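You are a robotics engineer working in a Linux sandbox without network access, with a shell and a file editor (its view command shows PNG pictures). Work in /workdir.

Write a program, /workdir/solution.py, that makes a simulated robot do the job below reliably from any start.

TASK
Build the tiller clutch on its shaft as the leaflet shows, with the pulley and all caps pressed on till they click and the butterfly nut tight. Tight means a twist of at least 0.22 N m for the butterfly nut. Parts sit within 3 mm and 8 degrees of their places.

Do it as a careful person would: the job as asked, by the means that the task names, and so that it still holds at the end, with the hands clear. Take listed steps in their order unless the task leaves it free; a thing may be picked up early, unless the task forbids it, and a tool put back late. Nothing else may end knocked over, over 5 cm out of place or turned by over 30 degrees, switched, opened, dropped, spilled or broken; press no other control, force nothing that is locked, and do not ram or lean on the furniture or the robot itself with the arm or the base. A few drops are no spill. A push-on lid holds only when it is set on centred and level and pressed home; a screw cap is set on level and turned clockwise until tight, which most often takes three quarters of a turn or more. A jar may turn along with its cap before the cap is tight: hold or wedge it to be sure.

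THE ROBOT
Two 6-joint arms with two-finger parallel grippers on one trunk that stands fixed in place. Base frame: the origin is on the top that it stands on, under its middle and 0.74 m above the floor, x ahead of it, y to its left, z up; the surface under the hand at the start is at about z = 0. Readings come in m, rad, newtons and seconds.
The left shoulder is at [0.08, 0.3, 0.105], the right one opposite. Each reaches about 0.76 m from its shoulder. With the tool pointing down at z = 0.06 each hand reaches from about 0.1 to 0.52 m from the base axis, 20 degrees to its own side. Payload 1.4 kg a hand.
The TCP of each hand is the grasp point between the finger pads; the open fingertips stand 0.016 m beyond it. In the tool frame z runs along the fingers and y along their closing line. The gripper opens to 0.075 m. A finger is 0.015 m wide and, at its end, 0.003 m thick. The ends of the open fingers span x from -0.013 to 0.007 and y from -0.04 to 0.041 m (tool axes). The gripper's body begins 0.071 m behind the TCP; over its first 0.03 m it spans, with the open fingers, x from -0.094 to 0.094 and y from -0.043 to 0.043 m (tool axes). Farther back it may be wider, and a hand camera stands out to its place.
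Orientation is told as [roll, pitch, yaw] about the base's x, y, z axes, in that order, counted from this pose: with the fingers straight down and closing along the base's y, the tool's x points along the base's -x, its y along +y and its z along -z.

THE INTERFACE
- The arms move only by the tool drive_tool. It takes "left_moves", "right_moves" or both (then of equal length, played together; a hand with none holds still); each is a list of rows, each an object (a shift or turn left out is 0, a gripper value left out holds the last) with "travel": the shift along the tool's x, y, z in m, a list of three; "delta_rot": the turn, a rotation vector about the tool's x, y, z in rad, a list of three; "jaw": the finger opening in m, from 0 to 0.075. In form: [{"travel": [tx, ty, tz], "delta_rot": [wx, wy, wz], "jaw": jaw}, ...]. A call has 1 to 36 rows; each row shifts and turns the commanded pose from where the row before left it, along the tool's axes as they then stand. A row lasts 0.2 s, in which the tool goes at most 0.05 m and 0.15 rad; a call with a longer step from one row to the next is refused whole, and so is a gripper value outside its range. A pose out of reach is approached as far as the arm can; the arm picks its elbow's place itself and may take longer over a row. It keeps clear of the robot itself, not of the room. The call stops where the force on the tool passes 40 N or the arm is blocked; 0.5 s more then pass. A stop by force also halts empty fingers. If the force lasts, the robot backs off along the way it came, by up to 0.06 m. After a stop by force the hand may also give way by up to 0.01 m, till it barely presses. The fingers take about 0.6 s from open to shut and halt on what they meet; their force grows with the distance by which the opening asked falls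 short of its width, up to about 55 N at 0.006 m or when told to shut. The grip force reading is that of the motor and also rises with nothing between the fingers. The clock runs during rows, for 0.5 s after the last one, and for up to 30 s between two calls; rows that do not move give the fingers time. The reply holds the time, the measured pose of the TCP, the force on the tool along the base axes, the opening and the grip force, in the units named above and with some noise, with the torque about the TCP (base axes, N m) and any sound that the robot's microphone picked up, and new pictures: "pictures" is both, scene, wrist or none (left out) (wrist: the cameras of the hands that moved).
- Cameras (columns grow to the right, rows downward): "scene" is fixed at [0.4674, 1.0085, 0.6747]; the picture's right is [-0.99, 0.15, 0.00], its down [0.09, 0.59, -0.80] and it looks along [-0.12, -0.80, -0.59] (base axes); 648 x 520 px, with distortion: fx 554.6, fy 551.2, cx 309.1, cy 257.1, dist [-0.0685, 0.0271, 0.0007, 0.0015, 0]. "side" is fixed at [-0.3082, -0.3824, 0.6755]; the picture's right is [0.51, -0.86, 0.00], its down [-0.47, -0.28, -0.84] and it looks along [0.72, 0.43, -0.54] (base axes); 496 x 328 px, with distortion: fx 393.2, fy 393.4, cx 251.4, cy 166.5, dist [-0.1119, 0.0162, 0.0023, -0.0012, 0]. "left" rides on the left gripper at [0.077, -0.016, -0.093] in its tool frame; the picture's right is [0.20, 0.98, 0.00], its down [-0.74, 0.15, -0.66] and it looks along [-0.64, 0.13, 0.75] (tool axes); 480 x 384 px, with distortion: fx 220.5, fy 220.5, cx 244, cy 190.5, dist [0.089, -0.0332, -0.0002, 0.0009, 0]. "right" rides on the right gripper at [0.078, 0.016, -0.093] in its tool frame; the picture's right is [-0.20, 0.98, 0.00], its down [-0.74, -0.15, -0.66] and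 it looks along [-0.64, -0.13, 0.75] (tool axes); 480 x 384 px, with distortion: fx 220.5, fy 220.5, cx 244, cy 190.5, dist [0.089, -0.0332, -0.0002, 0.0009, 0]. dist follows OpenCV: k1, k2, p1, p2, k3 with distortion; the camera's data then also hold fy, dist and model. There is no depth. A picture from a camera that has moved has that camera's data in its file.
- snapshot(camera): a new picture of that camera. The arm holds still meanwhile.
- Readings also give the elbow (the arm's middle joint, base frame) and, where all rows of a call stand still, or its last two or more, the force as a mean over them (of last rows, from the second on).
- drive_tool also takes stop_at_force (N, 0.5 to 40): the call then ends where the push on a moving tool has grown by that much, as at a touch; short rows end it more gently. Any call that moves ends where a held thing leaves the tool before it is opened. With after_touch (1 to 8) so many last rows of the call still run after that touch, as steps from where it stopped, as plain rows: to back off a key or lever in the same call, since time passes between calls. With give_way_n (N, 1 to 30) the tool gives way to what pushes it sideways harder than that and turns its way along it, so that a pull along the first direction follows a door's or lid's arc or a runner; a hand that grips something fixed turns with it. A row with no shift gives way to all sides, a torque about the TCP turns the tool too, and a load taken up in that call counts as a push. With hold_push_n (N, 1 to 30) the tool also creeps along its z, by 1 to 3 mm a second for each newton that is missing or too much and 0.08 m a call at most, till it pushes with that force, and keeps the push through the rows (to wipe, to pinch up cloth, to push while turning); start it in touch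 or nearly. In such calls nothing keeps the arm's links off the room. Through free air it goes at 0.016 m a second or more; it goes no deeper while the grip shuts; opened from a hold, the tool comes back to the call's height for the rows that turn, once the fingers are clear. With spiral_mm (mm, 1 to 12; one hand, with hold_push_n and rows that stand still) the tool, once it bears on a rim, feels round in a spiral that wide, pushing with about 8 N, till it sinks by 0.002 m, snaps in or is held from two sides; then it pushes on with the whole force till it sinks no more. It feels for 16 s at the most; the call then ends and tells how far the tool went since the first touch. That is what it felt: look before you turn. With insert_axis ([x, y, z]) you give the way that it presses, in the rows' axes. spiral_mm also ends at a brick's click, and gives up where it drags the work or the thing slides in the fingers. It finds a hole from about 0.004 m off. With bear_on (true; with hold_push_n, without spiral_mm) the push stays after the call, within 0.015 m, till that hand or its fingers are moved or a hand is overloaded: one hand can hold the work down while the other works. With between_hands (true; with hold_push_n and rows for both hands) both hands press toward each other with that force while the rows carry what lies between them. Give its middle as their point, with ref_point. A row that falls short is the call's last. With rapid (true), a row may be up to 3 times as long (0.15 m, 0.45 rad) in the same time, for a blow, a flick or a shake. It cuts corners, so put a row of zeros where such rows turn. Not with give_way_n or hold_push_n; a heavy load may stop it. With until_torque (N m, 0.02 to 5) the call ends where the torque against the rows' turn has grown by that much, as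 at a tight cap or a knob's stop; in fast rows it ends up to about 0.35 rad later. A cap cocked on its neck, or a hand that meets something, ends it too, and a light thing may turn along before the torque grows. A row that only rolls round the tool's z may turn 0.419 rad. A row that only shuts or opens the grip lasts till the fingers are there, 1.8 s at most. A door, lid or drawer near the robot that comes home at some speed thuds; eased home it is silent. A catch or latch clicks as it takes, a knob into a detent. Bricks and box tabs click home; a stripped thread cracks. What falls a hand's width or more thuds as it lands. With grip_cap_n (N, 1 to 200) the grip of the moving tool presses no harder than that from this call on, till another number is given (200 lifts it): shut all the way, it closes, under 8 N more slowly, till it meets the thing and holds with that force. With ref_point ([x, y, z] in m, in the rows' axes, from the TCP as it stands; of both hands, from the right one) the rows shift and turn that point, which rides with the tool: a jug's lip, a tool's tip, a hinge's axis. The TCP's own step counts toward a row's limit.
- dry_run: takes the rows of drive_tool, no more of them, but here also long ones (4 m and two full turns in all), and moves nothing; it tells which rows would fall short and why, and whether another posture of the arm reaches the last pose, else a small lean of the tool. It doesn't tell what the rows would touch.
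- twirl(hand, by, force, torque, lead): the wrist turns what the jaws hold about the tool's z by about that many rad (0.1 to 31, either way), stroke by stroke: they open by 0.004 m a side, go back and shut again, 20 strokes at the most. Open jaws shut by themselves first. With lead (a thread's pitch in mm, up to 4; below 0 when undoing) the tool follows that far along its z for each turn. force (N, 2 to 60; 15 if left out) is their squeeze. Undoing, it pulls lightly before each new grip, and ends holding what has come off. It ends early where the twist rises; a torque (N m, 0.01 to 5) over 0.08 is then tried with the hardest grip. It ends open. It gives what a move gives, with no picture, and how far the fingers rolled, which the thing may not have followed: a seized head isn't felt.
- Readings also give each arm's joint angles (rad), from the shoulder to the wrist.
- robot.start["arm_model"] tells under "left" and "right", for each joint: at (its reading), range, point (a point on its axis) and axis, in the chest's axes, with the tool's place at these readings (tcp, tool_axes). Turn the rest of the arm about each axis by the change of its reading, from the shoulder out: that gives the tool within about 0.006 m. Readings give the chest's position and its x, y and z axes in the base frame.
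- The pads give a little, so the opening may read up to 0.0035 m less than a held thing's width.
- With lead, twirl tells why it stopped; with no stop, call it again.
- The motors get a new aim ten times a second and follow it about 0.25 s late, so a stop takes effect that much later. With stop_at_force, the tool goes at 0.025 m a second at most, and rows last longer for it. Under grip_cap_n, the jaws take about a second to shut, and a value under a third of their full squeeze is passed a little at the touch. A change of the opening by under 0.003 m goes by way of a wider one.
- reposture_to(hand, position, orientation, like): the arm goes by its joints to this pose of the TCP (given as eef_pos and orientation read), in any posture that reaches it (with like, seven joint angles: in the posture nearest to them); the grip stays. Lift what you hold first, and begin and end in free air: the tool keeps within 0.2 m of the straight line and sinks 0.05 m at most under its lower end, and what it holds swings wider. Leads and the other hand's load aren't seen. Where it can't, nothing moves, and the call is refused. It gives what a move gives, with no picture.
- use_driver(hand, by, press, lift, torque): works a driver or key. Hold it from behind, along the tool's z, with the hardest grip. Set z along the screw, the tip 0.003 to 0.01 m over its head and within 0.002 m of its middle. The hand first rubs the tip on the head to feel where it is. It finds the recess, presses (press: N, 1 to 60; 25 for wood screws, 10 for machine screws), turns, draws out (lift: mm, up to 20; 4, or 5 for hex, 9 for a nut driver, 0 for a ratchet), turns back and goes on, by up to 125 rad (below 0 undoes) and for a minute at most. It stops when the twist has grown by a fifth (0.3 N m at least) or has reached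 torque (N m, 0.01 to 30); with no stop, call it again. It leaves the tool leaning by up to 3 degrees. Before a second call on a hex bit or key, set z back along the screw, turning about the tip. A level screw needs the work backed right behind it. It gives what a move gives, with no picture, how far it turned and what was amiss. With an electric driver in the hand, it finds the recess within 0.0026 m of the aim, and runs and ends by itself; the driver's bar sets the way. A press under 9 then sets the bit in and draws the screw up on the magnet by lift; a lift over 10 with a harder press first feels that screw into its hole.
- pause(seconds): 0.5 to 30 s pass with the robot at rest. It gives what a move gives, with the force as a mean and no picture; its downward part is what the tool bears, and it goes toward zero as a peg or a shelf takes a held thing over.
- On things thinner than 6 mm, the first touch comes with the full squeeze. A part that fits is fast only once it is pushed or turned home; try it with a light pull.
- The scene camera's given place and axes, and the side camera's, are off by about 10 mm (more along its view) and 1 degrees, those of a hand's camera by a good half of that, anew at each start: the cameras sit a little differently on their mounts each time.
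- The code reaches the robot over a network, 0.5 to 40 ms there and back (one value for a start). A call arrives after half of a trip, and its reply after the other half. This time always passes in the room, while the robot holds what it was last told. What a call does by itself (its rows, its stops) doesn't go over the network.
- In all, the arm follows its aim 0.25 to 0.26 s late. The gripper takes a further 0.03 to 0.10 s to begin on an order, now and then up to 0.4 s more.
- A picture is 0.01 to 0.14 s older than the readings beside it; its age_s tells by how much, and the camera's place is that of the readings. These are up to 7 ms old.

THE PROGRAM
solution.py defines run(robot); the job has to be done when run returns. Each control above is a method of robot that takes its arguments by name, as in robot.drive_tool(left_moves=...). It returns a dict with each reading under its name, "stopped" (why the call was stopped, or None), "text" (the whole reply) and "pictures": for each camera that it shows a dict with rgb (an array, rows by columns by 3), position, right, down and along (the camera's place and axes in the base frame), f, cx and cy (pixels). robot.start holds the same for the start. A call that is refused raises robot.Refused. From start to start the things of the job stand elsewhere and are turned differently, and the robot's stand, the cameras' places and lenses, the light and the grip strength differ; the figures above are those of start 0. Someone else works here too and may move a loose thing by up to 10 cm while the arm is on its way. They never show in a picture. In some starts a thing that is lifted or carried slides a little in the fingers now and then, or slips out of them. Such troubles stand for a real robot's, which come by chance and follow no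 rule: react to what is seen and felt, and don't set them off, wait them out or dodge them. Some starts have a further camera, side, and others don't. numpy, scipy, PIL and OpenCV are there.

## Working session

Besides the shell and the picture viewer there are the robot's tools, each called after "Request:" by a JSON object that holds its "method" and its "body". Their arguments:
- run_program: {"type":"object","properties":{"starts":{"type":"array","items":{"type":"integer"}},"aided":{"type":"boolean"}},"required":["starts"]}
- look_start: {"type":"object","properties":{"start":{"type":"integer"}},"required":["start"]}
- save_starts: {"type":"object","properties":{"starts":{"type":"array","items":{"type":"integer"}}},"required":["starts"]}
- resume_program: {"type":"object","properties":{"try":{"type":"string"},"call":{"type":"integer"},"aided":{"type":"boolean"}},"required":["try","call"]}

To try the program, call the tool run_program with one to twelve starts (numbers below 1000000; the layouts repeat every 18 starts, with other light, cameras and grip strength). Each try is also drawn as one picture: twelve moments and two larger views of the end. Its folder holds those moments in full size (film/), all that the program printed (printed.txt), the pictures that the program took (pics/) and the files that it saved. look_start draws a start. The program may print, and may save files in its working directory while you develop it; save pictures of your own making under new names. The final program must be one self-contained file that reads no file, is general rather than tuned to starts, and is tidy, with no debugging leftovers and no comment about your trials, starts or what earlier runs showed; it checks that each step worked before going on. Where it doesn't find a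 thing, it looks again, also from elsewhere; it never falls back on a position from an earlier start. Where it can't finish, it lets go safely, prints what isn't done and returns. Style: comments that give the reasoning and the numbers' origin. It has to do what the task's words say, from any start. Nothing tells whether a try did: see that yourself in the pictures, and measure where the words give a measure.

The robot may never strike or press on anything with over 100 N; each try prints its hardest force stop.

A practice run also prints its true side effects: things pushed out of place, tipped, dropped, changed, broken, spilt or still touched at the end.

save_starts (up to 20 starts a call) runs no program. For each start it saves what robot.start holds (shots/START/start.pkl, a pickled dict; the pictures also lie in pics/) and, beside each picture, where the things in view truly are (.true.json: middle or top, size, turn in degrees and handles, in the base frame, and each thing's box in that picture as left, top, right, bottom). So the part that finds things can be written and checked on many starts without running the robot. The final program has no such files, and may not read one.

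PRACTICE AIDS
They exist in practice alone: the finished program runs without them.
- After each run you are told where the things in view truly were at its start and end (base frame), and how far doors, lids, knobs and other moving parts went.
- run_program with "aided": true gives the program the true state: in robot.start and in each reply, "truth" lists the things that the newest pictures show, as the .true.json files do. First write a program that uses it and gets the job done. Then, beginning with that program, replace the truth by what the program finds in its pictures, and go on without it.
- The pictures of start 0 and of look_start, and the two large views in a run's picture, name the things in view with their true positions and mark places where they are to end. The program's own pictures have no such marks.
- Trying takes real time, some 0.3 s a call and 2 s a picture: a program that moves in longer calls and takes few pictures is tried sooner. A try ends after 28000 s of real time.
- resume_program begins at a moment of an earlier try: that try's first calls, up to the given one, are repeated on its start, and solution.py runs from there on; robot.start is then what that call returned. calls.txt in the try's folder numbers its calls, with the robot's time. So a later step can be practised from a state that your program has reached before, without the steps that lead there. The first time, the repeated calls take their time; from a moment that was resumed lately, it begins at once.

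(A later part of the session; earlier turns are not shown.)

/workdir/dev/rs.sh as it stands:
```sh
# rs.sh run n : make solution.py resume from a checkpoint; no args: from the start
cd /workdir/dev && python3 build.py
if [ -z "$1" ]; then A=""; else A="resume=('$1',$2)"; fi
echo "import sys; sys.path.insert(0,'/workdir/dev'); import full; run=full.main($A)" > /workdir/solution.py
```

Request:
{"method": "run_program", "body": {"starts": [100,101,102,103,104,105,106,107,108,109,110,111]}}

```text
start 100: the program ran to its end; ended at 836 s after 450 calls; force stops 0; side effects: none; picture: runs/046_start100/film.png
truly, at the start (base frame, m): clutch shoe middle [0.225, 0.02, 0.007], turned -59.0 degrees; clutch shoe middle [0.545, 0.079, 0.007], turned 150.0 degrees; clutch shoe middle [0.475, -0.134, 0.007], turned 13.0 degrees; thrust washer middle [0.448, 0.007, 0.023], turned -93.0 degrees; bearing sleeve middle [0.164, -0.256, 0.014], turned 19.0 degrees; clutch drum middle [0.338, -0.374, 0.025], turned 65.0 degrees; top washer middle [0.445, -0.049, 0.023], turned -93.0 degrees; pin cap middle [0.353, -0.089, 0.005], turned -59.0 degrees; pin cap middle [0.535, -0.155, 0.005], turned 80.0 degrees; pin cap middle [0.502, -0.042, 0.005], turned -17.0 degrees; belt pulley middle [0.19, -0.414, 0.009], turned 74.0 degrees; butterfly nut middle [0.492, -0.307, 0.011], turned 156.0 degrees; thread cap middle [0.289, -0.599, 0.007], turned -83.0 degrees; clutch leaflet middle [0.668, -0.197, 0.133], turned -92.0 degrees; washer peg board middle [0.446, -0.021, 0.014], turned -93.0 degrees
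truly, at the end (base frame, m): clutch shoe middle [0.352, -0.171, 0.052], turned 95.0 degrees; clutch shoe middle [0.382, -0.212, 0.052], turned -25.0 degrees; thrust washer middle [0.355, -0.2, 0.067], turned -92.0 degrees; bearing sleeve middle [0.355, -0.2, 0.083], turned -58.0 degrees; clutch drum middle [0.354, -0.2, 0.071], turned 92.0 degrees; top washer middle [0.355, -0.2, 0.098], turned -94.0 degrees; pin cap middle [0.371, -0.229, 0.063], turned -26.0 degrees; belt pulley middle [0.354, -0.2, 0.081], turned 172.0 degrees; butterfly nut middle [0.355, -0.2, 0.11], turned 158.0 degrees; thread cap middle [0.355, -0.2, 0.122], turned -43.0 degrees
Trying again, as the shoe is no longer there.
Trying again, as the top washer doesn't show where it was.
The clutch is built.

start 101: the program ran to its end; ended at 851 s after 453 calls; force stops 0; side effects: none; picture: runs/046_start101/film.png
truly, at the start (base frame, m): clutch shoe middle [0.196, 0.214, 0.007], turned -21.0 degrees; clutch shoe middle [0.432, 0.045, 0.007], turned 177.0 degrees; clutch shoe middle [0.232, 0.436, 0.007], turned -96.0 degrees; thrust washer middle [0.398, 0.227, 0.023], turned -104.0 degrees; bearing sleeve middle [0.422, -0.181, 0.014], turned 136.0 degrees; clutch drum middle [0.309, -0.168, 0.025], turned -88.0 degrees; top washer middle [0.385, 0.173, 0.023], turned -104.0 degrees; pin cap middle [0.251, 0.325, 0.005], turned 177.0 degrees; pin cap middle [0.332, 0.314, 0.005], turned 143.0 degrees; pin cap middle [0.181, 0.136, 0.005], turned 150.0 degrees; belt pulley middle [0.424, -0.274, 0.009], turned -19.0 degrees; butterfly nut middle [0.211, -0.202, 0.011], turned 60.0 degrees; thread cap middle [0.219, -0.065, 0.007], turned 87.0 degrees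; washer peg board middle [0.391, 0.2, 0.014], turned -104.0 degrees; clutch leaflet middle [0.594, 0.173, 0.133], turned -94.0 degrees
truly, at the end (base frame, m): clutch shoe middle [0.282, 0.033, 0.052], turned -145.0 degrees; clutch shoe middle [0.332, 0.038, 0.052], turned -26.0 degrees; clutch shoe middle [0.302, 0.08, 0.052], turned 95.0 degrees; thrust washer middle [0.305, 0.05, 0.067], turned -163.0 degrees; bearing sleeve middle [0.305, 0.05, 0.083], turned 161.0 degrees; clutch drum middle [0.305, 0.05, 0.071], turned -68.0 degrees; top washer middle [0.305, 0.049, 0.098], turned -116.0 degrees; belt pulley middle [0.305, 0.05, 0.081], turned 36.0 degrees; butterfly nut middle [0.305, 0.05, 0.11], turned -53.0 degrees; thread cap middle [0.305, 0.05, 0.122], turned 104.0 degrees; washer peg board middle [0.391, 0.2, 0.014], turned -104.0 degrees
The clutch is built.

start 102: the program ran to its end; ended at 815 s after 385 calls; force stops 0; side effects: none; picture: runs/046_start102/film.png
truly, at the start (base frame, m): clutch shoe middle [0.428, -0.103, 0.007], turned 24.0 degrees; clutch shoe middle [0.274, -0.03, 0.007], turned -119.0 degrees; clutch shoe middle [0.078, 0.09, 0.007], turned 76.0 degrees; thrust washer middle [0.234, 0.184, 0.023], turned 12.0 degrees; bearing sleeve middle [0.475, 0.139, 0.014], turned -176.0 degrees; clutch drum middle [0.567, 0.158, 0.025], turned 107.0 degrees; top washer middle [0.289, 0.196, 0.023], turned 12.0 degrees; pin cap middle [0.462, 0.198, 0.005], turned -16.0 degrees; pin cap middle [0.341, -0.057, 0.005], turned 52.0 degrees; pin cap middle [0.016, -0.078, 0.005], turned -130.0 degrees; belt pulley middle [0.683, 0.231, 0.009], turned -111.0 degrees; butterfly nut middle [0.497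, -0.067, 0.011], turned 121.0 degrees; thread cap middle [0.741, 0.003, 0.007], turned -30.0 degrees; clutch leaflet middle [0.378, 0.375, 0.133], turned -2.0 degrees; washer peg board middle [0.262, 0.19, 0.014], turned 12.0 degrees
truly, at the end (base frame, m): clutch shoe middle [0.412, 0.082, 0.052], turned 64.0 degrees; clutch shoe middle [0.37, 0.052, 0.052], turned -175.0 degrees; clutch shoe middle [0.297, -0.157, 0.007], turned 140.0 degrees; thrust washer middle [0.234, 0.184, 0.023], turned 12.0 degrees; bearing sleeve middle [0.475, 0.139, 0.014], turned -176.0 degrees; clutch drum middle [0.567, 0.158, 0.025], turned 107.0 degrees; top washer middle [0.289, 0.196, 0.023], turned 12.0 degrees; pin cap middle [0.462, 0.198, 0.005], turned -16.0 degrees; pin cap middle [0.341, -0.057, 0.005], turned 52.0 degrees; pin cap middle [0.016, -0.078, 0.005], turned -130.0 degrees; belt pulley middle [0.683, 0.231, 0.009], turned -111.0 degrees; butterfly nut middle [0.497, -0.067, 0.011], turned 121.0 degrees; thread cap middle [0.741, 0.003, 0.007], turned -30.0 degrees; clutch leaflet middle [0.378, 0.375, 0.133], turned -2.0 degrees; washer peg board middle [0.262, 0.19, 0.014], turned 12.0 degrees
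Leaving out a look, as the left arm finds no clear way.
Leaving out a look, as the left arm finds no clear way.
Leaving out a look, as the left arm finds no clear way.
Leaving out a look, as the left arm finds no clear way.
Leaving out a look, as the left arm finds no clear way.
Leaving out a look, as the left arm finds no clear way.
One arm stays where it is, as the left arm finds no clear way.
Trying again, as the fingers didn't get the shoe.
Trying again, as the fingers didn't get the shoe.
Trying again, as the fingers didn't get the shoe.
Trying again, as the shoe doesn't show where it was.
Trying again, as the shoe doesn't show where it was.
Trying again, as the fingers didn't get the shoe.
Trying again, as the fingers didn't get the shoe.
Trying again, as the fingers didn't get the shoe.
Trying again, as the fingers didn't get the shoe.
Trying again, as the fingers didn't get the shoe.
Trying again, as the fingers didn't get the shoe.
Trying again, as the fingers didn't get the shoe.
Stopping, as the shoe didn't go on in 18 attempts. Not done: shoe, pin cap, thrust washer, bearing sleeve, drum, pulley, top washer, butterfly nut, thread cap.

start 103: the program ran to its end; ended at 861 s after 462 calls; force stops 0; side effects: none; picture: runs/046_start103/film.png
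truly, at the start (base frame, m): clutch shoe middle [0.21, 0.163, 0.007], turned 176.0 degrees; clutch shoe middle [0.26, 0.31, 0.007], turned -154.0 degrees; clutch shoe middle [0.255, 0.509, 0.007], turned -75.0 degrees; thrust washer middle [0.466, 0.291, 0.023], turned -64.0 degrees; bearing sleeve middle [0.552, -0.075, 0.014], turned 18.0 degrees; clutch drum middle [0.148, 0.047, 0.025], turned 122.0 degrees; top washer middle [0.49, 0.241, 0.023], turned -64.0 degrees; pin cap middle [0.549, 0.461, 0.005], turned 150.0 degrees; pin cap middle [0.439, 0.044, 0.005], turned 47.0 degrees; pin cap middle [0.372, 0.552, 0.005], turned 108.0 degrees; belt pulley middle [0.293, -0.013, 0.009], turned 66.0 degrees; butterfly nut middle [0.478, 0.094, 0.011], turned 99.0 degrees; thread cap middle [0.294, -0.151, 0.007], turned -9.0 degrees
truly, at the end (base frame, m): clutch shoe middle [0.352, 0.23, 0.052], turned 93.0 degrees; clutch shoe middle [0.382, 0.188, 0.052], turned -25.0 degrees; clutch shoe middle [0.331, 0.183, 0.052], turned -145.0 degrees; thrust washer middle [0.355, 0.2, 0.067], turned -121.0 degrees; bearing sleeve middle [0.355, 0.2, 0.083], turned 26.0 degrees; clutch drum middle [0.355, 0.2, 0.071], turned 169.0 degrees; top washer middle [0.356, 0.2, 0.098], turned 158.0 degrees; belt pulley middle [0.355, 0.2, 0.081], turned 103.0 degrees; butterfly nut middle [0.355, 0.2, 0.11], turned 42.0 degrees; thread cap middle [0.355, 0.2, 0.122], turned 73.0 degrees; washer peg board middle [0.478, 0.266, 0.014], turned -65.0 degrees
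The clutch is built.

start 104: the program ran to its end; ended at 926 s after 484 calls; force stops 0; side effects: none; picture: runs/046_start104/film.png
truly, at the start (base frame, m): clutch shoe middle [0.144, -0.162, 0.007], turned -103.0 degrees; clutch shoe middle [0.26, -0.089, 0.007], turned 140.0 degrees; clutch shoe middle [0.092, -0.058, 0.007], turned -59.0 degrees; thrust washer middle [0.327, 0.008, 0.023], turned -58.0 degrees; bearing sleeve middle [0.443, -0.512, 0.014], turned 131.0 degrees; clutch drum middle [0.508, -0.187, 0.025], turned -32.0 degrees; top washer middle [0.356, -0.04, 0.023], turned -58.0 degrees; pin cap middle [0.033, 0.06, 0.005], turned 126.0 degrees; pin cap middle [0.449, -0.034, 0.005], turned -132.0 degrees; pin cap middle [0.427, -0.059, 0.005], turned -50.0 degrees; belt pulley middle [0.241, -0.312, 0.009], turned -104.0 degrees; butterfly nut middle [0.539, -0.377, 0.011], turned -129.0 degrees; thread cap middle [0.599, -0.391, 0.007], turned 48.0 degrees; washer peg board middle [0.342, -0.016, 0.014], turned -58.0 degrees; clutch leaflet middle [0.646, -0.047, 0.133], turned -44.0 degrees
truly, at the end (base frame, m): clutch shoe middle [0.334, -0.19, 0.052], turned 140.0 degrees; clutch shoe middle [0.384, -0.198, 0.052], turned 22.0 degrees; clutch shoe middle [0.352, -0.238, 0.052], turned -99.0 degrees; thrust washer middle [0.357, -0.209, 0.067], turned -55.0 degrees; clutch drum middle [0.357, -0.209, 0.071], turned -16.0 degrees; top washer middle [0.357, -0.209, 0.098], turned -86.0 degrees; pin cap middle [0.349, -0.177, 0.063], turned 150.0 degrees; pin cap middle [0.334, -0.232, 0.063], turned -137.0 degrees; pin cap middle [0.389, -0.217, 0.063], turned -87.0 degrees; belt pulley middle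 [0.357, -0.209, 0.081], turned -52.0 degrees; butterfly nut middle [0.357, -0.209, 0.11], turned -164.0 degrees; thread cap middle [0.357, -0.209, 0.122], turned 70.0 degrees
Trying again, as the pin cap needs another grip than it seemed.
Trying again, as the thread cap is no longer there.
The clutch is built.

start 105: the program ran to its end; ended at 1188 s after 640 calls; force stops 0; side effects: none; picture: runs/046_start105/film.png
truly, at the start (base frame, m): clutch shoe middle [0.377, -0.121, 0.007], turned 27.0 degrees; clutch shoe middle [0.217, -0.094, 0.007], turned -74.0 degrees; clutch shoe middle [0.221, 0.025, 0.007], turned -114.0 degrees; thrust washer middle [0.292, 0.144, 0.023], turned 4.0 degrees; bearing sleeve middle [0.291, 0.05, 0.014], turned -96.0 degrees; clutch drum middle [0.613, 0.109, 0.025], turned -36.0 degrees; top washer middle [0.348, 0.148, 0.023], turned 4.0 degrees; pin cap middle [0.442, 0.122, 0.005], turned -109.0 degrees; pin cap middle [0.133, -0.027, 0.005], turned 155.0 degrees; pin cap middle [0.512, 0.162, 0.005], turned -69.0 degrees; belt pulley middle [0.697, -0.191, 0.009], turned 75.0 degrees; butterfly nut middle [0.451, -0.16, 0.011], turned 4.0 degrees; thread cap middle [0.78, -0.044, 0.007], turned -103.0 degrees; washer peg board middle [0.32, 0.146, 0.014], turned 4.0 degrees; clutch leaflet middle [0.544, 0.318, 0.133], turned 1.0 degrees
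truly, at the end (base frame, m): clutch shoe middle [0.462, 0.032, 0.052], turned 64.0 degrees; clutch shoe middle [0.467, -0.019, 0.052], turned -55.0 degrees; clutch shoe middle [0.421, 0.002, 0.052], turned -174.0 degrees; bearing sleeve middle [0.45, 0.005, 0.083], turned -104.0 degrees; clutch drum middle [0.45, 0.005, 0.071], turned -49.0 degrees; top washer middle [0.45, 0.006, 0.098], turned -14.0 degrees; belt pulley middle [0.45, 0.005, 0.081], turned 160.0 degrees; butterfly nut middle [0.45, 0.005, 0.11], turned -72.0 degrees; thread cap middle [0.45, 0.005, 0.122], turned -100.0 degrees; washer peg board middle [0.32, 0.146, 0.014], turned 3.0 degrees; clutch leaflet middle [0.543, 0.32, 0.133], turned 0.0 degrees
Trying again, as the bearing sleeve has slid in the fingers.
Trying again, as the bearing sleeve has slid in the fingers.
Trying again, as the pulley doesn't go on.
Looking again, as no hand gets at the thread cap where it seems to lie.
The clutch is built.

start 106: the program ran to its end; ended at 881 s after 492 calls; force stops 0; side effects: none; picture: runs/046_start106/film.png
truly, at the start (base frame, m): clutch shoe middle [0.23, 0.133, 0.007], turned 92.0 degrees; clutch shoe middle [0.129, 0.145, 0.007], turned -39.0 degrees; clutch shoe middle [0.129, 0.026, 0.007], turned -97.0 degrees; thrust washer middle [0.275, 0.002, 0.023], turned -47.0 degrees; bearing sleeve middle [0.41, -0.047, 0.014], turned 39.0 degrees; clutch drum middle [0.62, -0.389, 0.025], turned -59.0 degrees; top washer middle [0.313, -0.039, 0.023], turned -47.0 degrees; pin cap middle [0.215, -0.25, 0.005], turned -99.0 degrees; pin cap middle [0.14, -0.18, 0.005], turned 54.0 degrees; pin cap middle [0.385, 0.089, 0.005], turned 50.0 degrees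; belt pulley middle [0.555, -0.134, 0.009], turned -179.0 degrees; butterfly nut middle [0.532, -0.324, 0.011], turned -16.0 degrees; thread cap middle [0.455, -0.281, 0.007], turned -130.0 degrees; washer peg board middle [0.294, -0.018, 0.014], turned -47.0 degrees; clutch leaflet middle [0.571, 0.094, 0.133], turned -43.0 degrees
truly, at the end (base frame, m): clutch shoe middle [0.42, -0.163, 0.052], turned 22.0 degrees; clutch shoe middle [0.369, -0.155, 0.052], turned 140.0 degrees; clutch shoe middle [0.388, -0.203, 0.052], turned -100.0 degrees; thrust washer middle [0.392, -0.173, 0.067], turned -117.0 degrees; bearing sleeve middle [0.392, -0.173, 0.083], turned 20.0 degrees; clutch drum middle [0.392, -0.173, 0.071], turned -36.0 degrees; top washer middle [0.392, -0.173, 0.098], turned -75.0 degrees; pin cap middle [0.424, -0.182, 0.063], turned -63.0 degrees; pin cap middle [0.384, -0.141, 0.063], turned 103.0 degrees; pin cap middle [0.369, -0.197, 0.063], turned 45.0 degrees; belt pulley middle [0.392, -0.173, 0.081], turned -149.0 degrees; butterfly nut middle [0.392, -0.173, 0.11], turned -60.0 degrees; thread cap middle [0.392, -0.173, 0.122], turned -165.0 degrees
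The clutch is built.

start 107: the program ran to its end; ended at 1511 s after 867 calls; force stops 0; side effects: none; picture: runs/046_start107/film.png
truly, at the start (base frame, m): clutch shoe middle [0.436, 0.183, 0.007], turned 2.0 degrees; clutch shoe middle [0.455, -0.056, 0.007], turned 90.0 degrees; clutch shoe middle [0.408, -0.143, 0.007], turned -149.0 degrees; thrust washer middle [0.252, 0.147, 0.023], turned 36.0 degrees; bearing sleeve middle [0.238, 0.026, 0.014], turned 91.0 degrees; clutch drum middle [0.539, 0.111, 0.025], turned 25.0 degrees; top washer middle [0.298, 0.181, 0.023], turned 36.0 degrees; pin cap middle [0.175, -0.014, 0.005], turned -52.0 degrees; pin cap middle [0.17, 0.296, 0.005], turned 83.0 degrees; pin cap middle [0.206, -0.174, 0.005], turned 132.0 degrees; belt pulley middle [0.679, 0.112, 0.009], turned 79.0 degrees; butterfly nut middle [0.582, -0.127, 0.011], turned 168.0 degrees; thread cap middle [0.645, -0.147, 0.007], turned 162.0 degrees; washer peg board middle [0.275, 0.164, 0.014], turned 36.0 degrees; clutch leaflet middle [0.423, 0.368, 0.133], turned 0.0 degrees
truly, at the end (base frame, m): clutch shoe middle [0.417, 0.031, 0.052], turned -55.0 degrees; clutch shoe middle [0.412, 0.082, 0.052], turned 65.0 degrees; clutch shoe middle [0.371, 0.052, 0.052], turned -175.0 degrees; thrust washer middle [0.4, 0.055, 0.067], turned -17.0 degrees; bearing sleeve middle [0.4, 0.055, 0.083], turned 100.0 degrees; clutch drum middle [0.4, 0.054, 0.071], turned 19.0 degrees; top washer middle [0.4, 0.055, 0.098], turned -34.0 degrees; belt pulley middle [0.4, 0.054, 0.081], turned 55.0 degrees; butterfly nut middle [0.4, 0.055, 0.11], turned 116.0 degrees; thread cap middle [0.4, 0.055, 0.122], turned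 -139.0 degrees; clutch leaflet middle [0.423, 0.368, 0.133], turned 0.0 degrees; washer peg board middle [0.275, 0.164, 0.014], turned 36.0 degrees
Trying again, as the left arm didn't get through (stopped in row 7 (left hand): the held thing left the tool; the commanded pose is now the measured one).
Trying again, as the shoe is no longer there.
Trying again, as the pin cap has slipped.
Trying again, as the pin cap doesn't go on.
Trying again, as the pin cap is no longer there.
Trying again, as the pin cap needs another grip than it seemed.
Trying again, as the pin cap is no longer there.
Trying again, as the pin cap doesn't go on.
Trying again, as the pin cap is no longer there.
Trying again, as the pin cap is no longer there.
Looking again, as no hand gets at the pin cap where it seems to lie.
Trying again, as the pin cap has slid in the fingers.
Trying again, as the pin cap is no longer there.
Trying again, as the pin cap is no longer there.
The clutch is built.

start 108: the program ran to its end; ended at 830 s after 373 calls; force stops 0; side effects: none; picture: runs/046_start108/film.png
truly, at the start (base frame, m): clutch shoe middle [0.228, 0.119, 0.007], turned 10.0 degrees; clutch shoe middle [0.301, 0.343, 0.007], turned 174.0 degrees; clutch shoe middle [0.548, 0.53, 0.007], turned 116.0 degrees; thrust washer middle [0.64, 0.325, 0.023], turned -156.0 degrees; bearing sleeve middle [0.486, 0.332, 0.014], turned -54.0 degrees; clutch drum middle [0.288, 0.031, 0.025], turned 44.0 degrees; top washer middle [0.589, 0.302, 0.023], turned -156.0 degrees; pin cap middle [0.476, 0.106, 0.005], turned -154.0 degrees; pin cap middle [0.397, -0.01, 0.005], turned 56.0 degrees; pin cap middle [0.516, 0.22, 0.005], turned 112.0 degrees; belt pulley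 middle [0.359, -0.108, 0.009], turned -26.0 degrees; butterfly nut middle [0.261, 0.202, 0.011], turned -66.0 degrees; thread cap middle [0.17, -0.077, 0.007], turned 132.0 degrees; washer peg board middle [0.614, 0.313, 0.014], turned -156.0 degrees; clutch leaflet middle [0.667, 0.038, 0.133], turned -125.0 degrees
truly, at the end (base frame, m): clutch shoe middle [0.411, 0.196, 0.052], turned 49.0 degrees; clutch shoe middle [0.363, 0.178, 0.052], turned 170.0 degrees; clutch shoe middle [0.549, 0.536, 0.007], turned 130.0 degrees; thrust washer middle [0.644, 0.322, 0.023], turned -174.0 degrees; bearing sleeve middle [0.486, 0.332, 0.014], turned -54.0 degrees; clutch drum middle [0.288, 0.031, 0.025], turned 44.0 degrees; top washer middle [0.59, 0.3, 0.023], turned -128.0 degrees; pin cap middle [0.476, 0.106, 0.005], turned -154.0 degrees; pin cap middle [0.397, -0.01, 0.005], turned 56.0 degrees; pin cap middle [0.516, 0.22, 0.005], turned 112.0 degrees; belt pulley middle [0.359, -0.108, 0.009], turned -26.0 degrees; butterfly nut middle [0.261, 0.202, 0.011], turned -66.0 degrees; thread cap middle [0.17, -0.077, 0.007], turned 132.0 degrees
Leaving out a look, as the right arm finds no clear way.
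Leaving out a look, as the right arm finds no clear way.
Leaving out a look, as the right arm finds no clear way.
Leaving out a look, as the right arm finds no clear way.
Trying again, as the fingers didn't get the shoe.
Trying again, as the fingers didn't get the shoe.
Trying again, as the fingers didn't get the shoe.
Trying again, as the shoe is no longer there.
Trying again, as the fingers didn't get the shoe.
Trying again, as the shoe lies differently than it seemed.
Trying again, as the fingers didn't get the shoe.
Trying again, as the shoe doesn't show where it was.
Trying again, as the shoe doesn't show where it was.
Trying again, as the shoe doesn't show where it was.
Trying again, as the fingers didn't get the shoe.
Trying again, as the fingers didn't get the shoe.
Trying again, as the fingers didn't get the shoe.
Trying again, as the shoe doesn't show where it was.
Trying again, as the fingers didn't get the shoe.
Looking again, as no hand gets at the shoe where it seems to lie.
Trying again, as the shoe lies differently than it seemed.
Trying again, as the fingers didn't get the shoe.
Stopping, as the shoe didn't go on in 18 attempts. Not done: shoe, pin cap, thrust washer, bearing sleeve, drum, pulley, top washer, butterfly nut, thread cap.

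start 109: the program ran to its end; ended at 1282 s after 690 calls; force stops 0; side effects: none; picture: runs/046_start109/film.png
truly, at the start (base frame, m): clutch shoe middle [0.375, 0.142, 0.007], turned -49.0 degrees; clutch shoe middle [0.138, -0.01, 0.007], turned 151.0 degrees; clutch shoe middle [0.089, -0.118, 0.007], turned 13.0 degrees; thrust washer middle [0.147, 0.075, 0.023], turned 0.0 degrees; bearing sleeve middle [0.742, 0.019, 0.014], turned 156.0 degrees; clutch drum middle [0.572, -0.158, 0.025], turned 153.0 degrees; top washer middle [0.203, 0.076, 0.023], turned 0.0 degrees; pin cap middle [0.521, 0.125, 0.005], turned -118.0 degrees; pin cap middle [0.079, 0.1, 0.005], turned -161.0 degrees; pin cap middle [0.226, 0.02, 0.005], turned -106.0 degrees; belt pulley middle [0.455, -0.099, 0.009], turned 109.0 degrees; butterfly nut middle [0.333, -0.113, 0.011], turned -77.0 degrees; thread cap middle [0.635, 0.156, 0.007], turned 98.0 degrees; clutch leaflet middle [0.386, 0.331, 0.133], turned -5.0 degrees; washer peg board middle [0.175, 0.076, 0.014], turned 0.0 degrees
truly, at the end (base frame, m): clutch shoe middle [0.417, -0.018, 0.052], turned -54.0 degrees; clutch shoe middle [0.412, 0.032, 0.052], turned 64.0 degrees; clutch shoe middle [0.371, 0.002, 0.052], turned -175.0 degrees; thrust washer middle [0.4, 0.005, 0.067], turned -54.0 degrees; bearing sleeve middle [0.4, 0.005, 0.083], turned 153.0 degrees; clutch drum middle [0.4, 0.005, 0.071], turned 120.0 degrees; top washer middle [0.4, 0.006, 0.098], turned -28.0 degrees; pin cap middle [0.429, 0.022, 0.063], turned 142.0 degrees; pin cap middle [0.371, 0.022, 0.063], turned -73.0 degrees; belt pulley middle [0.4, 0.005, 0.081], turned 64.0 degrees; butterfly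 nut middle [0.4, 0.005, 0.11], turned 142.0 degrees; thread cap middle [0.4, 0.005, 0.122], turned 37.0 degrees; clutch leaflet middle [0.386, 0.331, 0.133], turned -5.0 degrees; washer peg board middle [0.175, 0.076, 0.014], turned 0.0 degrees
Trying again, as the drum has slid in the fingers.
Trying again, as the thread cap is no longer there.
Trying again, as the thread cap needs another grip than it seemed.
Trying again, as the thread cap needs another grip than it seemed.
Looking again, as no hand gets at the thread cap where it seems to lie.
Looking again, as no hand gets at the thread cap where it seems to lie.
Looking again, as no hand gets at the thread cap where it seems to lie.
Trying again, as the thread cap needs another grip than it seemed.
Looking again, as no hand gets at the thread cap where it seems to lie.
Looking again, as no hand gets at the thread cap where it seems to lie.
Looking again, as no hand gets at the thread cap where it seems to lie.
Looking again, as no hand gets at the thread cap where it seems to lie.
Trying again, as the thread cap needs another grip than it seemed.
The clutch is built.

start 110: the program ran to its end; ended at 828 s after 440 calls; force stops 0; side effects: none; picture: runs/046_start110/film.png
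truly, at the start (base frame, m): clutch shoe middle [0.231, -0.186, 0.007], turned -136.0 degrees; clutch shoe middle [0.095, -0.044, 0.007], turned 162.0 degrees; clutch shoe middle [0.269, -0.006, 0.007], turned 125.0 degrees; thrust washer middle [0.328, 0.064, 0.023], turned -52.0 degrees; bearing sleeve middle [0.416, -0.021, 0.014], turned 75.0 degrees; clutch drum middle [0.59, -0.27, 0.025], turned 120.0 degrees; top washer middle [0.363, 0.02, 0.023], turned -52.0 degrees; pin cap middle [0.356, -0.284, 0.005], turned 175.0 degrees; pin cap middle [0.515, -0.201, 0.005], turned -161.0 degrees; pin cap middle [0.228, -0.06, 0.005], turned -6.0 degrees; belt pulley middle [0.469, -0.361, 0.009], turned 134.0 degrees; butterfly nut middle [0.334, -0.061, 0.011], turned 19.0 degrees; thread cap middle [0.658, -0.391, 0.007], turned 101.0 degrees; washer peg board middle [0.345, 0.042, 0.014], turned -52.0 degrees; clutch leaflet middle [0.586, 0.035, 0.133], turned -49.0 degrees
truly, at the end (base frame, m): clutch shoe middle [0.387, -0.202, 0.052], turned -100.0 degrees; clutch shoe middle [0.369, -0.155, 0.052], turned 140.0 degrees; clutch shoe middle [0.42, -0.162, 0.052], turned 20.0 degrees; thrust washer middle [0.393, -0.173, 0.067], turned -61.0 degrees; bearing sleeve middle [0.392, -0.173, 0.083], turned 99.0 degrees; clutch drum middle [0.392, -0.173, 0.071], turned 134.0 degrees; top washer middle [0.392, -0.173, 0.098], turned -117.0 degrees; pin cap middle [0.384, -0.141, 0.063], turned -123.0 degrees; pin cap middle [0.424, -0.182, 0.063], turned -50.0 degrees; belt pulley middle [0.392, -0.173, 0.081], turned 154.0 degrees; butterfly nut middle [0.392, -0.173, 0.11], turned -93.0 degrees; thread cap middle [0.392, -0.173, 0.122], turned 159.0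 degrees
Trying again, as the shoe is no longer there.
Trying again, as the fingers didn't get the shoe.
The clutch is built.

start 111: the program ran to its end; ended at 890 s after 471 calls; force stops 0; side effects: none; picture: runs/046_start111/film.png
truly, at the start (base frame, m): clutch shoe middle [0.101, -0.014, 0.007], turned -163.0 degrees; clutch shoe middle [0.405, 0.096, 0.007], turned -41.0 degrees; clutch shoe middle [0.517, -0.245, 0.007], turned 20.0 degrees; thrust washer middle [0.463, 0.01, 0.023], turned -87.0 degrees; bearing sleeve middle [0.167, -0.031, 0.014], turned -104.0 degrees; clutch drum middle [0.325, -0.364, 0.025], turned 142.0 degrees; top washer middle [0.466, -0.046, 0.023], turned -87.0 degrees; pin cap middle [0.209, 0.03, 0.005], turned -73.0 degrees; pin cap middle [0.442, -0.112, 0.005], turned 177.0 degrees; pin cap middle [0.343, -0.037, 0.005], turned 31.0 degrees; belt pulley middle [0.337, -0.59, 0.009], turned 49.0 degrees; butterfly nut middle [0.169, -0.354, 0.011], turned 168.0 degrees; thread cap middle [0.302, -0.483, 0.007], turned 125.0 degrees; washer peg board middle [0.464, -0.018, 0.014], turned -87.0 degrees; clutch leaflet middle [0.676, -0.132, 0.133], turned -88.0 degrees
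truly, at the end (base frame, m): clutch shoe middle [0.352, -0.171, 0.052], turned 95.0 degrees; clutch shoe middle [0.331, -0.218, 0.052], turned -145.0 degrees; clutch shoe middle [0.382, -0.212, 0.052], turned -25.0 degrees; thrust washer middle [0.355, -0.2, 0.067], turned -69.0 degrees; bearing sleeve middle [0.355, -0.2, 0.083], turned 19.0 degrees; clutch drum middle [0.355, -0.2, 0.071], turned 160.0 degrees; top washer middle [0.356, -0.2, 0.098], turned -13.0 degrees; pin cap middle [0.322, -0.2, 0.063], turned 158.0 degrees; pin cap middle [0.371, -0.229, 0.063], turned -32.0 degrees; belt pulley middle [0.355, -0.2, 0.081], turned 104.0 degrees; butterfly nut middle [0.355, -0.2, 0.11], turned 5.0 degrees; thread cap middle [0.355, -0.2, 0.122], turned 176.0 degrees
Trying again, as the butterfly nut is tight, but seems to be short of its seat.
The clutch is built.
```

```bash
cd /workdir && cp solution.py keep/solution_046.py && bash dev/rs.sh && cat dev/ts.sh dev/tr.sh dev/nv.py dev/lg.py dev/pv.py dev/dv.py
```

```text
# short trace
bash tr.sh $1 $2 $3 | grep -v ' wide \|^==' | sed 's/Trying again, as the //; s/\(confirm\|grip\|comb\) \[[^]]*\]/\1/; s/pin cap\|thread cap\|bearing //g' | awk '$2=="fed"{n++; if(n>2)next} $2!="fed"{n=0} $3=="search"{printf "s ";next} {print substr($0,1,84)}' | tr '\n' ';' ; echo
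#!/bin/bash
# tr.sh run_start lo hi [exclude-regex]
sed 's/  */ /g; s/\[ /[/g; s/^ //; s/ \]/]/g' /workdir/runs/$1/trace.txt | awk -v lo=$2 -v hi=$3 '($1!="==" && $1>=lo && $1<=hi) || ($1=="==" && $3>=lo && $3<=hi)' | grep -v -E "${4:-seated| base }" | cut -c1-120
from dv import *
# usage: nv.py run_start tag lo hi
N=[]
for d in sys.argv[1].split(','):
    for f in sorted(glob.glob(f'/workdir/runs/{d}/notes.pkl')): N+=pickle.load(open(f,'rb'))
tag=sys.argv[2] if len(sys.argv)>2 else 'all'; lo,hi=(int(sys.argv[3]),int(sys.argv[4])) if len(sys.argv)>4 else (0,1e9)
ims=[n[6] for n in N if (tag=='all' or n[1] in tag) and lo<=n[0]<=hi]; grid(ims[:60],min(10,len(ims)))
from harness import *
# lg.py run start lo hi name
L=log(int(sys.argv[1]),sys.argv[2])
for r in L:
    if int(sys.argv[3])<=r.get('n',0)<=int(sys.argv[4]):
        if r['name']=='drive_tool' and 'refused' not in r:
            s='left' if 'left_moves' in r['args'] else 'right'; p=np.array(r[s+'_eef_pos']); T=[t for t in r.get('truth',[]) if len(sys.argv)>5 and sys.argv[5] in t['name']]; t=min(T,key=lambda t:length(t['centre']-p),default=None)
            print(r['n'],s[0],len(r['args'][s+'_moves']),np.round(p*1000).astype(int),np.round(r[s+'_contact_force']).astype(int),r[s+'_opening'],t and (t['centre'],t['yaw'],t['tilt']),*[x[:170].replace('the commanded pose is now the measured one','') for x in extra(r)])
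        else: print(r['n'],r['name'],r.get('refused',''))
from dv import *
# pv.py run start n...   show snapshots by call number
L={r.get('n'):r for r in log(int(sys.argv[1]),sys.argv[2])}; ims=[]
for n in map(int,sys.argv[3:]):
    while L[n]['name']!='snapshot': n+=1
    c=L[n]['args']['camera']; im=np.ascontiguousarray(np.uint8(L[n]['pictures'][c]['rgb'])[::-1,::-1] if c in FEET else L[n]['pictures'][c]['rgb']); cv2.putText(im,f'{n} {c}',(4,16),0,.5,(255,255,0)); ims.append(im)
grid(ims,min(3,len(ims)))
import sys; sys.path.insert(0,'/workdir/dev')
import build
if "solution" not in " ".join(f.filename for f in __import__("traceback").extract_stack()): build.build()
from prog import *
import prog, pickle, json, glob, time
np.set_printoptions(precision=2,suppress=True,linewidth=190)
K6=np.r_[[1000]*3,[1/DEG]*3]
def start(s): return pickle.load(open(f'/workdir/shots/{s}/start.pkl','rb'))
def truth(s):
    T={}
    for f in glob.glob(f'/workdir/shots/{s}/pics/*.true.json'):
        for t in json.load(open(f))['things']: T[t['name'],tuple(t['centre'])]=t
    return list(T.values())
def log(n,s='*'): return pickle.load(open(sorted(glob.glob(f'/workdir/runs/{n:03d}_start{s}/log.pkl'))[0],'rb'))
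def grid(ims,n,name='a'):
    h=max(i.shape[0] for i in ims); w=max(i.shape[1] for i in ims)
    ims=[np.pad(i if i.ndim==3 else np.dstack([i]*3),((0,h-i.shape[0]),(0,w-i.shape[1]),(0,0))) for i in ims]
    while len(ims)%n: ims.append(ims[0]*0)
    cv2.imwrite(f'/workdir/view/{name}.png',np.vstack([np.hstack(ims[i:i+n]) for i in range(0,len(ims),n)])[:,:,::-1])
def crop(v,items,size=240,pad=1.25,text='',flip=True,box=None):
    U=[v.pixels(p,v.edges(s,p)[:,:3]) for s,p in items]
    u=np.clip(U[0],0,v.rgb.shape[1::-1]) if box is None else box; c=(u.min(0)+u.max(0))/2; k=max(12,np.ptp(u,axis=0).max())*pad/size*(-1 if flip else 1)
    im=cv2.warpAffine(v.rgb,np.array([[k,0,c[0]-k*size/2],[0,k,c[1]-k*size/2]]),(size,size),flags=cv2.INTER_CUBIC|cv2.WARP_INVERSE_MAP)
    for uv,col in zip(U,[(0,255,0),(255,0,255),(0,255,255),(255,255,255)]):
        if len(uv):
          for a in (uv[v.shows(uv)]-c)/k+size/2: cv2.circle(im,tuple(np.round(a*8).astype(int).tolist()),4,col,-1,cv2.LINE_AA,3)
    cv2.putText(im,text,(2,12),0,.4,(0,0,0),3); cv2.putText(im,text,(2,12),0,.4,(255,255,255),1)
    return im
def plot(series,w=1200,h=200,name='a',x=None):
    ims=[]
    for S in series:
        S=np.asarray(S,float).reshape(len(S),-1); im=np.full((h,w,3),255,np.uint8); lo,hi=np.nanmin(S),np.nanmax(S)+1e-9; st=10**np.floor(np.log10((hi-lo)/3)); st*=5 if (hi-lo)/st>16 else 2 if (hi-lo)/st>8 else 1
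        fy=lambda v:h-8-(v-lo)/(hi-lo)*(h-16); xs=40+np.arange(len(S))*(w-50)/len(S)
        for v in np.arange(np.ceil(lo/st),hi/st)*st: cv2.line(im,(0,int(fy(v))),(w,int(fy(v))),(215,)*3); cv2.putText(im,f'{v:.4g}',(0,int(fy(v))+3),0,.35,(0,0,0))
        for i in range(0,len(S),10): cv2.line(im,(int(xs[i]),0),(int(xs[i]),h),(215,)*3); cv2.putText(im,str(i if x is None else x[i]),(int(xs[i]),h-1),0,.3,(0,0,0))
        for c,col in zip(S.T,[(255,0,0),(0,160,0),(0,0,255),(220,160,0),(200,0,200),(0,180,180)]):
            P=np.int32(np.c_[xs,fy(c)]); cv2.polylines(im,[P],False,col,1,cv2.LINE_AA); [cv2.circle(im,tuple(p.tolist()),2,col,-1) for p in P]
        im[0]=0; ims.append(im)
    grid(ims,1,name)
```

Request:
{"method": "run_program", "body": {"starts": [102,108,109,107], "aided": true}}

```text
start 102: the program ran to its end; ended at 766 s after 305 calls; force stops 0; side effects: none; picture: runs/047_start102/film.png
truly, at the start (base frame, m): clutch shoe middle [0.428, -0.103, 0.007], turned 24.0 degrees; clutch shoe middle [0.274, -0.03, 0.007], turned -119.0 degrees; clutch shoe middle [0.078, 0.09, 0.007], turned 76.0 degrees; thrust washer middle [0.234, 0.184, 0.023], turned 12.0 degrees; bearing sleeve middle [0.475, 0.139, 0.014], turned -176.0 degrees; clutch drum middle [0.567, 0.158, 0.025], turned 107.0 degrees; top washer middle [0.289, 0.196, 0.023], turned 12.0 degrees; pin cap middle [0.462, 0.198, 0.005], turned -16.0 degrees; pin cap middle [0.341, -0.057, 0.005], turned 52.0 degrees; pin cap middle [0.016, -0.078, 0.005], turned -130.0 degrees; belt pulley middle [0.683, 0.231, 0.009], turned -111.0 degrees; butterfly nut middle [0.497, -0.067, 0.011], turned 121.0 degrees; thread cap middle [0.741, 0.003, 0.007], turned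 -30.0 degrees; clutch leaflet middle [0.378, 0.375, 0.133], turned -2.0 degrees; washer peg board middle [0.262, 0.19, 0.014], turned 12.0 degrees
truly, at the end (base frame, m): clutch shoe middle [0.412, 0.082, 0.052], turned 65.0 degrees; clutch shoe middle [0.37, 0.052, 0.052], turned -175.0 degrees; clutch shoe middle [0.189, -0.08, 0.007], turned -43.0 degrees; thrust washer middle [0.234, 0.184, 0.023], turned 12.0 degrees; bearing sleeve middle [0.475, 0.139, 0.014], turned -176.0 degrees; clutch drum middle [0.567, 0.158, 0.025], turned 107.0 degrees; top washer middle [0.289, 0.196, 0.023], turned 12.0 degrees; pin cap middle [0.462, 0.198, 0.005], turned -16.0 degrees; pin cap middle [0.341, -0.057, 0.005], turned 52.0 degrees; pin cap middle [0.016, -0.078, 0.005], turned -130.0 degrees; belt pulley middle [0.683, 0.231, 0.009], turned -111.0 degrees; butterfly nut middle [0.497, -0.067, 0.011], turned 121.0 degrees; thread cap middle [0.741, 0.003, 0.007], turned -30.0 degrees; washer peg board middle [0.262, 0.19, 0.014], turned 12.0 degrees; clutch leaflet middle [0.378, 0.375, 0.133], turned -2.0 degrees
6 Leaving out a look, as the left arm finds no clear way.
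6 Leaving out a look, as the left arm finds no clear way.
6 Leaving out a look, as the left arm finds no clear way.
6 Leaving out a look, as the left arm finds no clear way.
6 Leaving out a look, as the left arm finds no clear way.
6 Leaving out a look, as the left arm finds no clear way.
6 One arm stays where it is, as the left arm finds no clear way.
63 shoe is no longer there.
96 fingers didn't get the shoe.
131 fingers didn't get the shoe.
145 fingers didn't get the shoe.
156 shoe doesn't show where it was.
160 Looking again, as no hand gets at the shoe where it seems to lie.
183 fingers didn't get the shoe.
193 Looking again, as no hand gets at the shoe where it seems to lie.
209 shoe doesn't show where it was.
218 shoe doesn't show where it was.
229 shoe doesn't show where it was.
251 fingers didn't get the shoe.
265 fingers didn't get the shoe.
275 Looking again, as no hand gets at the shoe where it seems to lie.
291 shoe doesn't show where it was.
299 right arm can't get there.
302 right arm can't get there.
304 right arm can't get there.
305 GAVE UP the shoe didn't go on in 18 attempts

start 108: the program ran to its end; ended at 1631 s after 704 calls; force stops 0; side effects: none; picture: runs/047_start108/film.png
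truly, at the start (base frame, m): clutch shoe middle [0.228, 0.119, 0.007], turned 10.0 degrees; clutch shoe middle [0.301, 0.343, 0.007], turned 174.0 degrees; clutch shoe middle [0.548, 0.53, 0.007], turned 116.0 degrees; thrust washer middle [0.64, 0.325, 0.023], turned -156.0 degrees; bearing sleeve middle [0.486, 0.332, 0.014], turned -54.0 degrees; clutch drum middle [0.288, 0.031, 0.025], turned 44.0 degrees; top washer middle [0.589, 0.302, 0.023], turned -156.0 degrees; pin cap middle [0.476, 0.106, 0.005], turned -154.0 degrees; pin cap middle [0.397, -0.01, 0.005], turned 56.0 degrees; pin cap middle [0.516, 0.22, 0.005], turned 112.0 degrees; belt pulley middle [0.359, -0.108, 0.009], turned -26.0 degrees; butterfly nut middle [0.261, 0.202, 0.011], turned -66.0 degrees; thread cap middle [0.17, -0.077, 0.007], turned 132.0 degrees; washer peg board middle [0.614, 0.313, 0.014], turned -156.0 degrees; clutch leaflet middle [0.667, 0.038, 0.133], turned -125.0 degrees
truly, at the end (base frame, m): clutch shoe middle [0.411, 0.196, 0.052], turned 49.0 degrees; clutch shoe middle [0.363, 0.178, 0.052], turned 170.0 degrees; thrust washer middle [0.393, 0.173, 0.067], turned 155.0 degrees; bearing sleeve middle [0.393, 0.173, 0.083], turned -87.0 degrees; clutch drum middle [0.393, 0.173, 0.071], turned 77.0 degrees; top washer middle [0.393, 0.173, 0.098], turned 174.0 degrees; belt pulley middle [0.393, 0.173, 0.081], turned -5.0 degrees; butterfly nut middle [0.392, 0.173, 0.11], turned -126.0 degrees; thread cap middle [0.392, 0.173, 0.122], turned -134.0 degrees
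21 Leaving out a look, as the right arm finds no clear way.
21 Leaving out a look, as the right arm finds no clear way.
21 Leaving out a look, as the right arm finds no clear way.
21 Leaving out a look, as the right arm finds no clear way.
92 fingers didn't get the shoe.
111 fingers didn't get the shoe.
127 fingers didn't get the shoe.
141 fingers didn't get the shoe.
156 fingers didn't get the shoe.
179 shoe doesn't show where it was.
218 fingers didn't get the shoe.
240 fingers didn't get the shoe.
267 fingers didn't get the shoe.
278 shoe doesn't show where it was.
299 shoe doesn't show where it was.
307 shoe lies differently than it seemed.
318 left hand doesn't get down to the shoe.
332 fingers didn't get the shoe.
340 shoe doesn't show where it was.
DONE clicks 5

start 109: the program ran to its end; ended at 334 s after 165 calls; force stops 0; side effects: clutch keeper is still touched; picture: runs/047_start109/film.png
truly, at the start (base frame, m): clutch shoe middle [0.375, 0.142, 0.007], turned -49.0 degrees; clutch shoe middle [0.138, -0.01, 0.007], turned 151.0 degrees; clutch shoe middle [0.089, -0.118, 0.007], turned 13.0 degrees; thrust washer middle [0.147, 0.075, 0.023], turned 0.0 degrees; bearing sleeve middle [0.742, 0.019, 0.014], turned 156.0 degrees; clutch drum middle [0.572, -0.158, 0.025], turned 153.0 degrees; top washer middle [0.203, 0.076, 0.023], turned 0.0 degrees; pin cap middle [0.521, 0.125, 0.005], turned -118.0 degrees; pin cap middle [0.079, 0.1, 0.005], turned -161.0 degrees; pin cap middle [0.226, 0.02, 0.005], turned -106.0 degrees; belt pulley middle [0.455, -0.099, 0.009], turned 109.0 degrees; butterfly nut middle [0.333, -0.113, 0.011], turned -77.0 degrees; thread cap middle [0.635, 0.156, 0.007], turned 98.0 degrees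; clutch leaflet middle [0.386, 0.331, 0.133], turned -5.0 degrees; washer peg board middle [0.175, 0.076, 0.014], turned 0.0 degrees
truly, at the end (base frame, m): clutch shoe middle [0.417, -0.019, 0.052], turned -54.0 degrees; clutch shoe middle [0.412, 0.032, 0.052], turned 64.0 degrees; clutch shoe middle [0.371, 0.002, 0.052], turned -175.0 degrees; thrust washer middle [0.147, 0.075, 0.023], turned 0.0 degrees; bearing sleeve middle [0.742, 0.019, 0.014], turned 156.0 degrees; clutch drum middle [0.572, -0.158, 0.025], turned 153.0 degrees; top washer middle [0.203, 0.076, 0.023], turned 0.0 degrees; pin cap middle [0.521, 0.125, 0.005], turned -118.0 degrees; pin cap middle [0.428, 0.018, 0.092], turned 141.0 degrees; pin cap middle [0.226, 0.02, 0.005], turned -106.0 degrees; belt pulley middle [0.455, -0.099, 0.009], turned 109.0 degrees; butterfly nut middle [0.333, -0.113, 0.011], turned -77.0 degrees; thread cap middle [0.635, 0.156, 0.007], turned 98.0 degrees; washer peg board middle [0.175, 0.076, 0.014], turned 0.0 degrees; clutch leaflet middle [0.386, 0.331, 0.133], turned -5.0 degrees
165 ^^^^^^^^^^^^^^^^^^^^^^^^^
  File "/workdir/dev/dv.py", line 22, in crop
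    u=np.clip(U[0],0,v.rgb.shape[1::-1]) if box is None else box; c=(u.min(0)+u.max(0))/2; k=max(12,np.ptp(u,axis=0).max())*pad/size*(-1 if flip else 1)
                                                                     ~~~~~^

start 107: the program ran to its end; ended at 1080 s after 338 calls; force stops 0; side effects: none; picture: runs/047_start107/film.png
truly, at the start (base frame, m): clutch shoe middle [0.436, 0.183, 0.007], turned 2.0 degrees; clutch shoe middle [0.455, -0.056, 0.007], turned 90.0 degrees; clutch shoe middle [0.408, -0.143, 0.007], turned -149.0 degrees; thrust washer middle [0.252, 0.147, 0.023], turned 36.0 degrees; bearing sleeve middle [0.238, 0.026, 0.014], turned 91.0 degrees; clutch drum middle [0.539, 0.111, 0.025], turned 25.0 degrees; top washer middle [0.298, 0.181, 0.023], turned 36.0 degrees; pin cap middle [0.175, -0.014, 0.005], turned -52.0 degrees; pin cap middle [0.17, 0.296, 0.005], turned 83.0 degrees; pin cap middle [0.206, -0.174, 0.005], turned 132.0 degrees; belt pulley middle [0.679, 0.112, 0.009], turned 79.0 degrees; butterfly nut middle [0.582, -0.127, 0.011], turned 168.0 degrees; thread cap middle [0.645, -0.147, 0.007], turned 162.0 degrees; washer peg board middle [0.275, 0.164, 0.014], turned 36.0 degrees; clutch leaflet middle [0.423, 0.368, 0.133], turned 0.0 degrees
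truly, at the end (base frame, m): clutch shoe middle [0.417, 0.031, 0.052], turned -56.0 degrees; clutch shoe middle [0.371, 0.052, 0.052], turned -174.0 degrees; clutch shoe middle [0.419, 0.0, 0.017], turned 170.0 degrees; thrust washer middle [0.252, 0.147, 0.023], turned 36.0 degrees; bearing sleeve middle [0.238, 0.026, 0.014], turned 91.0 degrees; clutch drum middle [0.539, 0.111, 0.025], turned 25.0 degrees; top washer middle [0.298, 0.181, 0.023], turned 36.0 degrees; pin cap middle [0.175, -0.014, 0.005], turned -52.0 degrees; pin cap middle [0.206, -0.174, 0.005], turned 132.0 degrees; belt pulley middle [0.679, 0.112, 0.009], turned 79.0 degrees; butterfly nut middle [0.582, -0.127, 0.011], turned 168.0 degrees; thread cap middle [0.645, -0.147, 0.007], turned 162.0 degrees; washer peg board middle [0.275, 0.164, 0.014], turned 36.0 degrees; clutch leaflet middle [0.423, 0.368, 0.133], turned 0.0 degrees
75 right arm didn't get through (stopped in row 5 (right hand): the held thing left the tool;
88 right arm didn't get through (stopped in row 9 (right hand): the held thing left the tool;
94 shoe needs another grip than it seemed.
129 Looking again, as no hand gets at the shoe where it seems to lie.
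137 shoe needs another grip than it seemed.
138 Recovering by other means, as the left arm can't reach there.
149 right arm didn't get through (it fell short).
156 shoe needs another grip than it seemed.
157 Recovering by other means, as the left arm can't reach there.
157 Looking again, as no hand gets at the shoe where it seems to lie.
185 shoe doesn't show where it was.
238 shoe lies differently than it seemed.
244 shoe doesn't show where it was.
260 Looking again, as no hand gets at the shoe where it seems to lie.
267 Looking again, as no hand gets at the shoe where it seems to lie.
271 Looking again, as no hand gets at the shoe where it seems to lie.
278 Looking again, as no hand gets at the shoe where it seems to lie.
291 shoe needs another grip than it seemed.
292 Recovering by other means, as the left arm can't reach there.
309 fingers didn't get the shoe.
324 shoe needs another grip than it seemed.
325 Looking again, as no hand gets at the shoe where it seems to lie.
337 shoe needs another grip than it seemed.
338 Recovering by other means, as the left arm can't reach there.
338 Looking again, as no hand gets at the shoe where it seems to lie.
338 GAVE UP the shoe didn't go on in 18 attempts
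```

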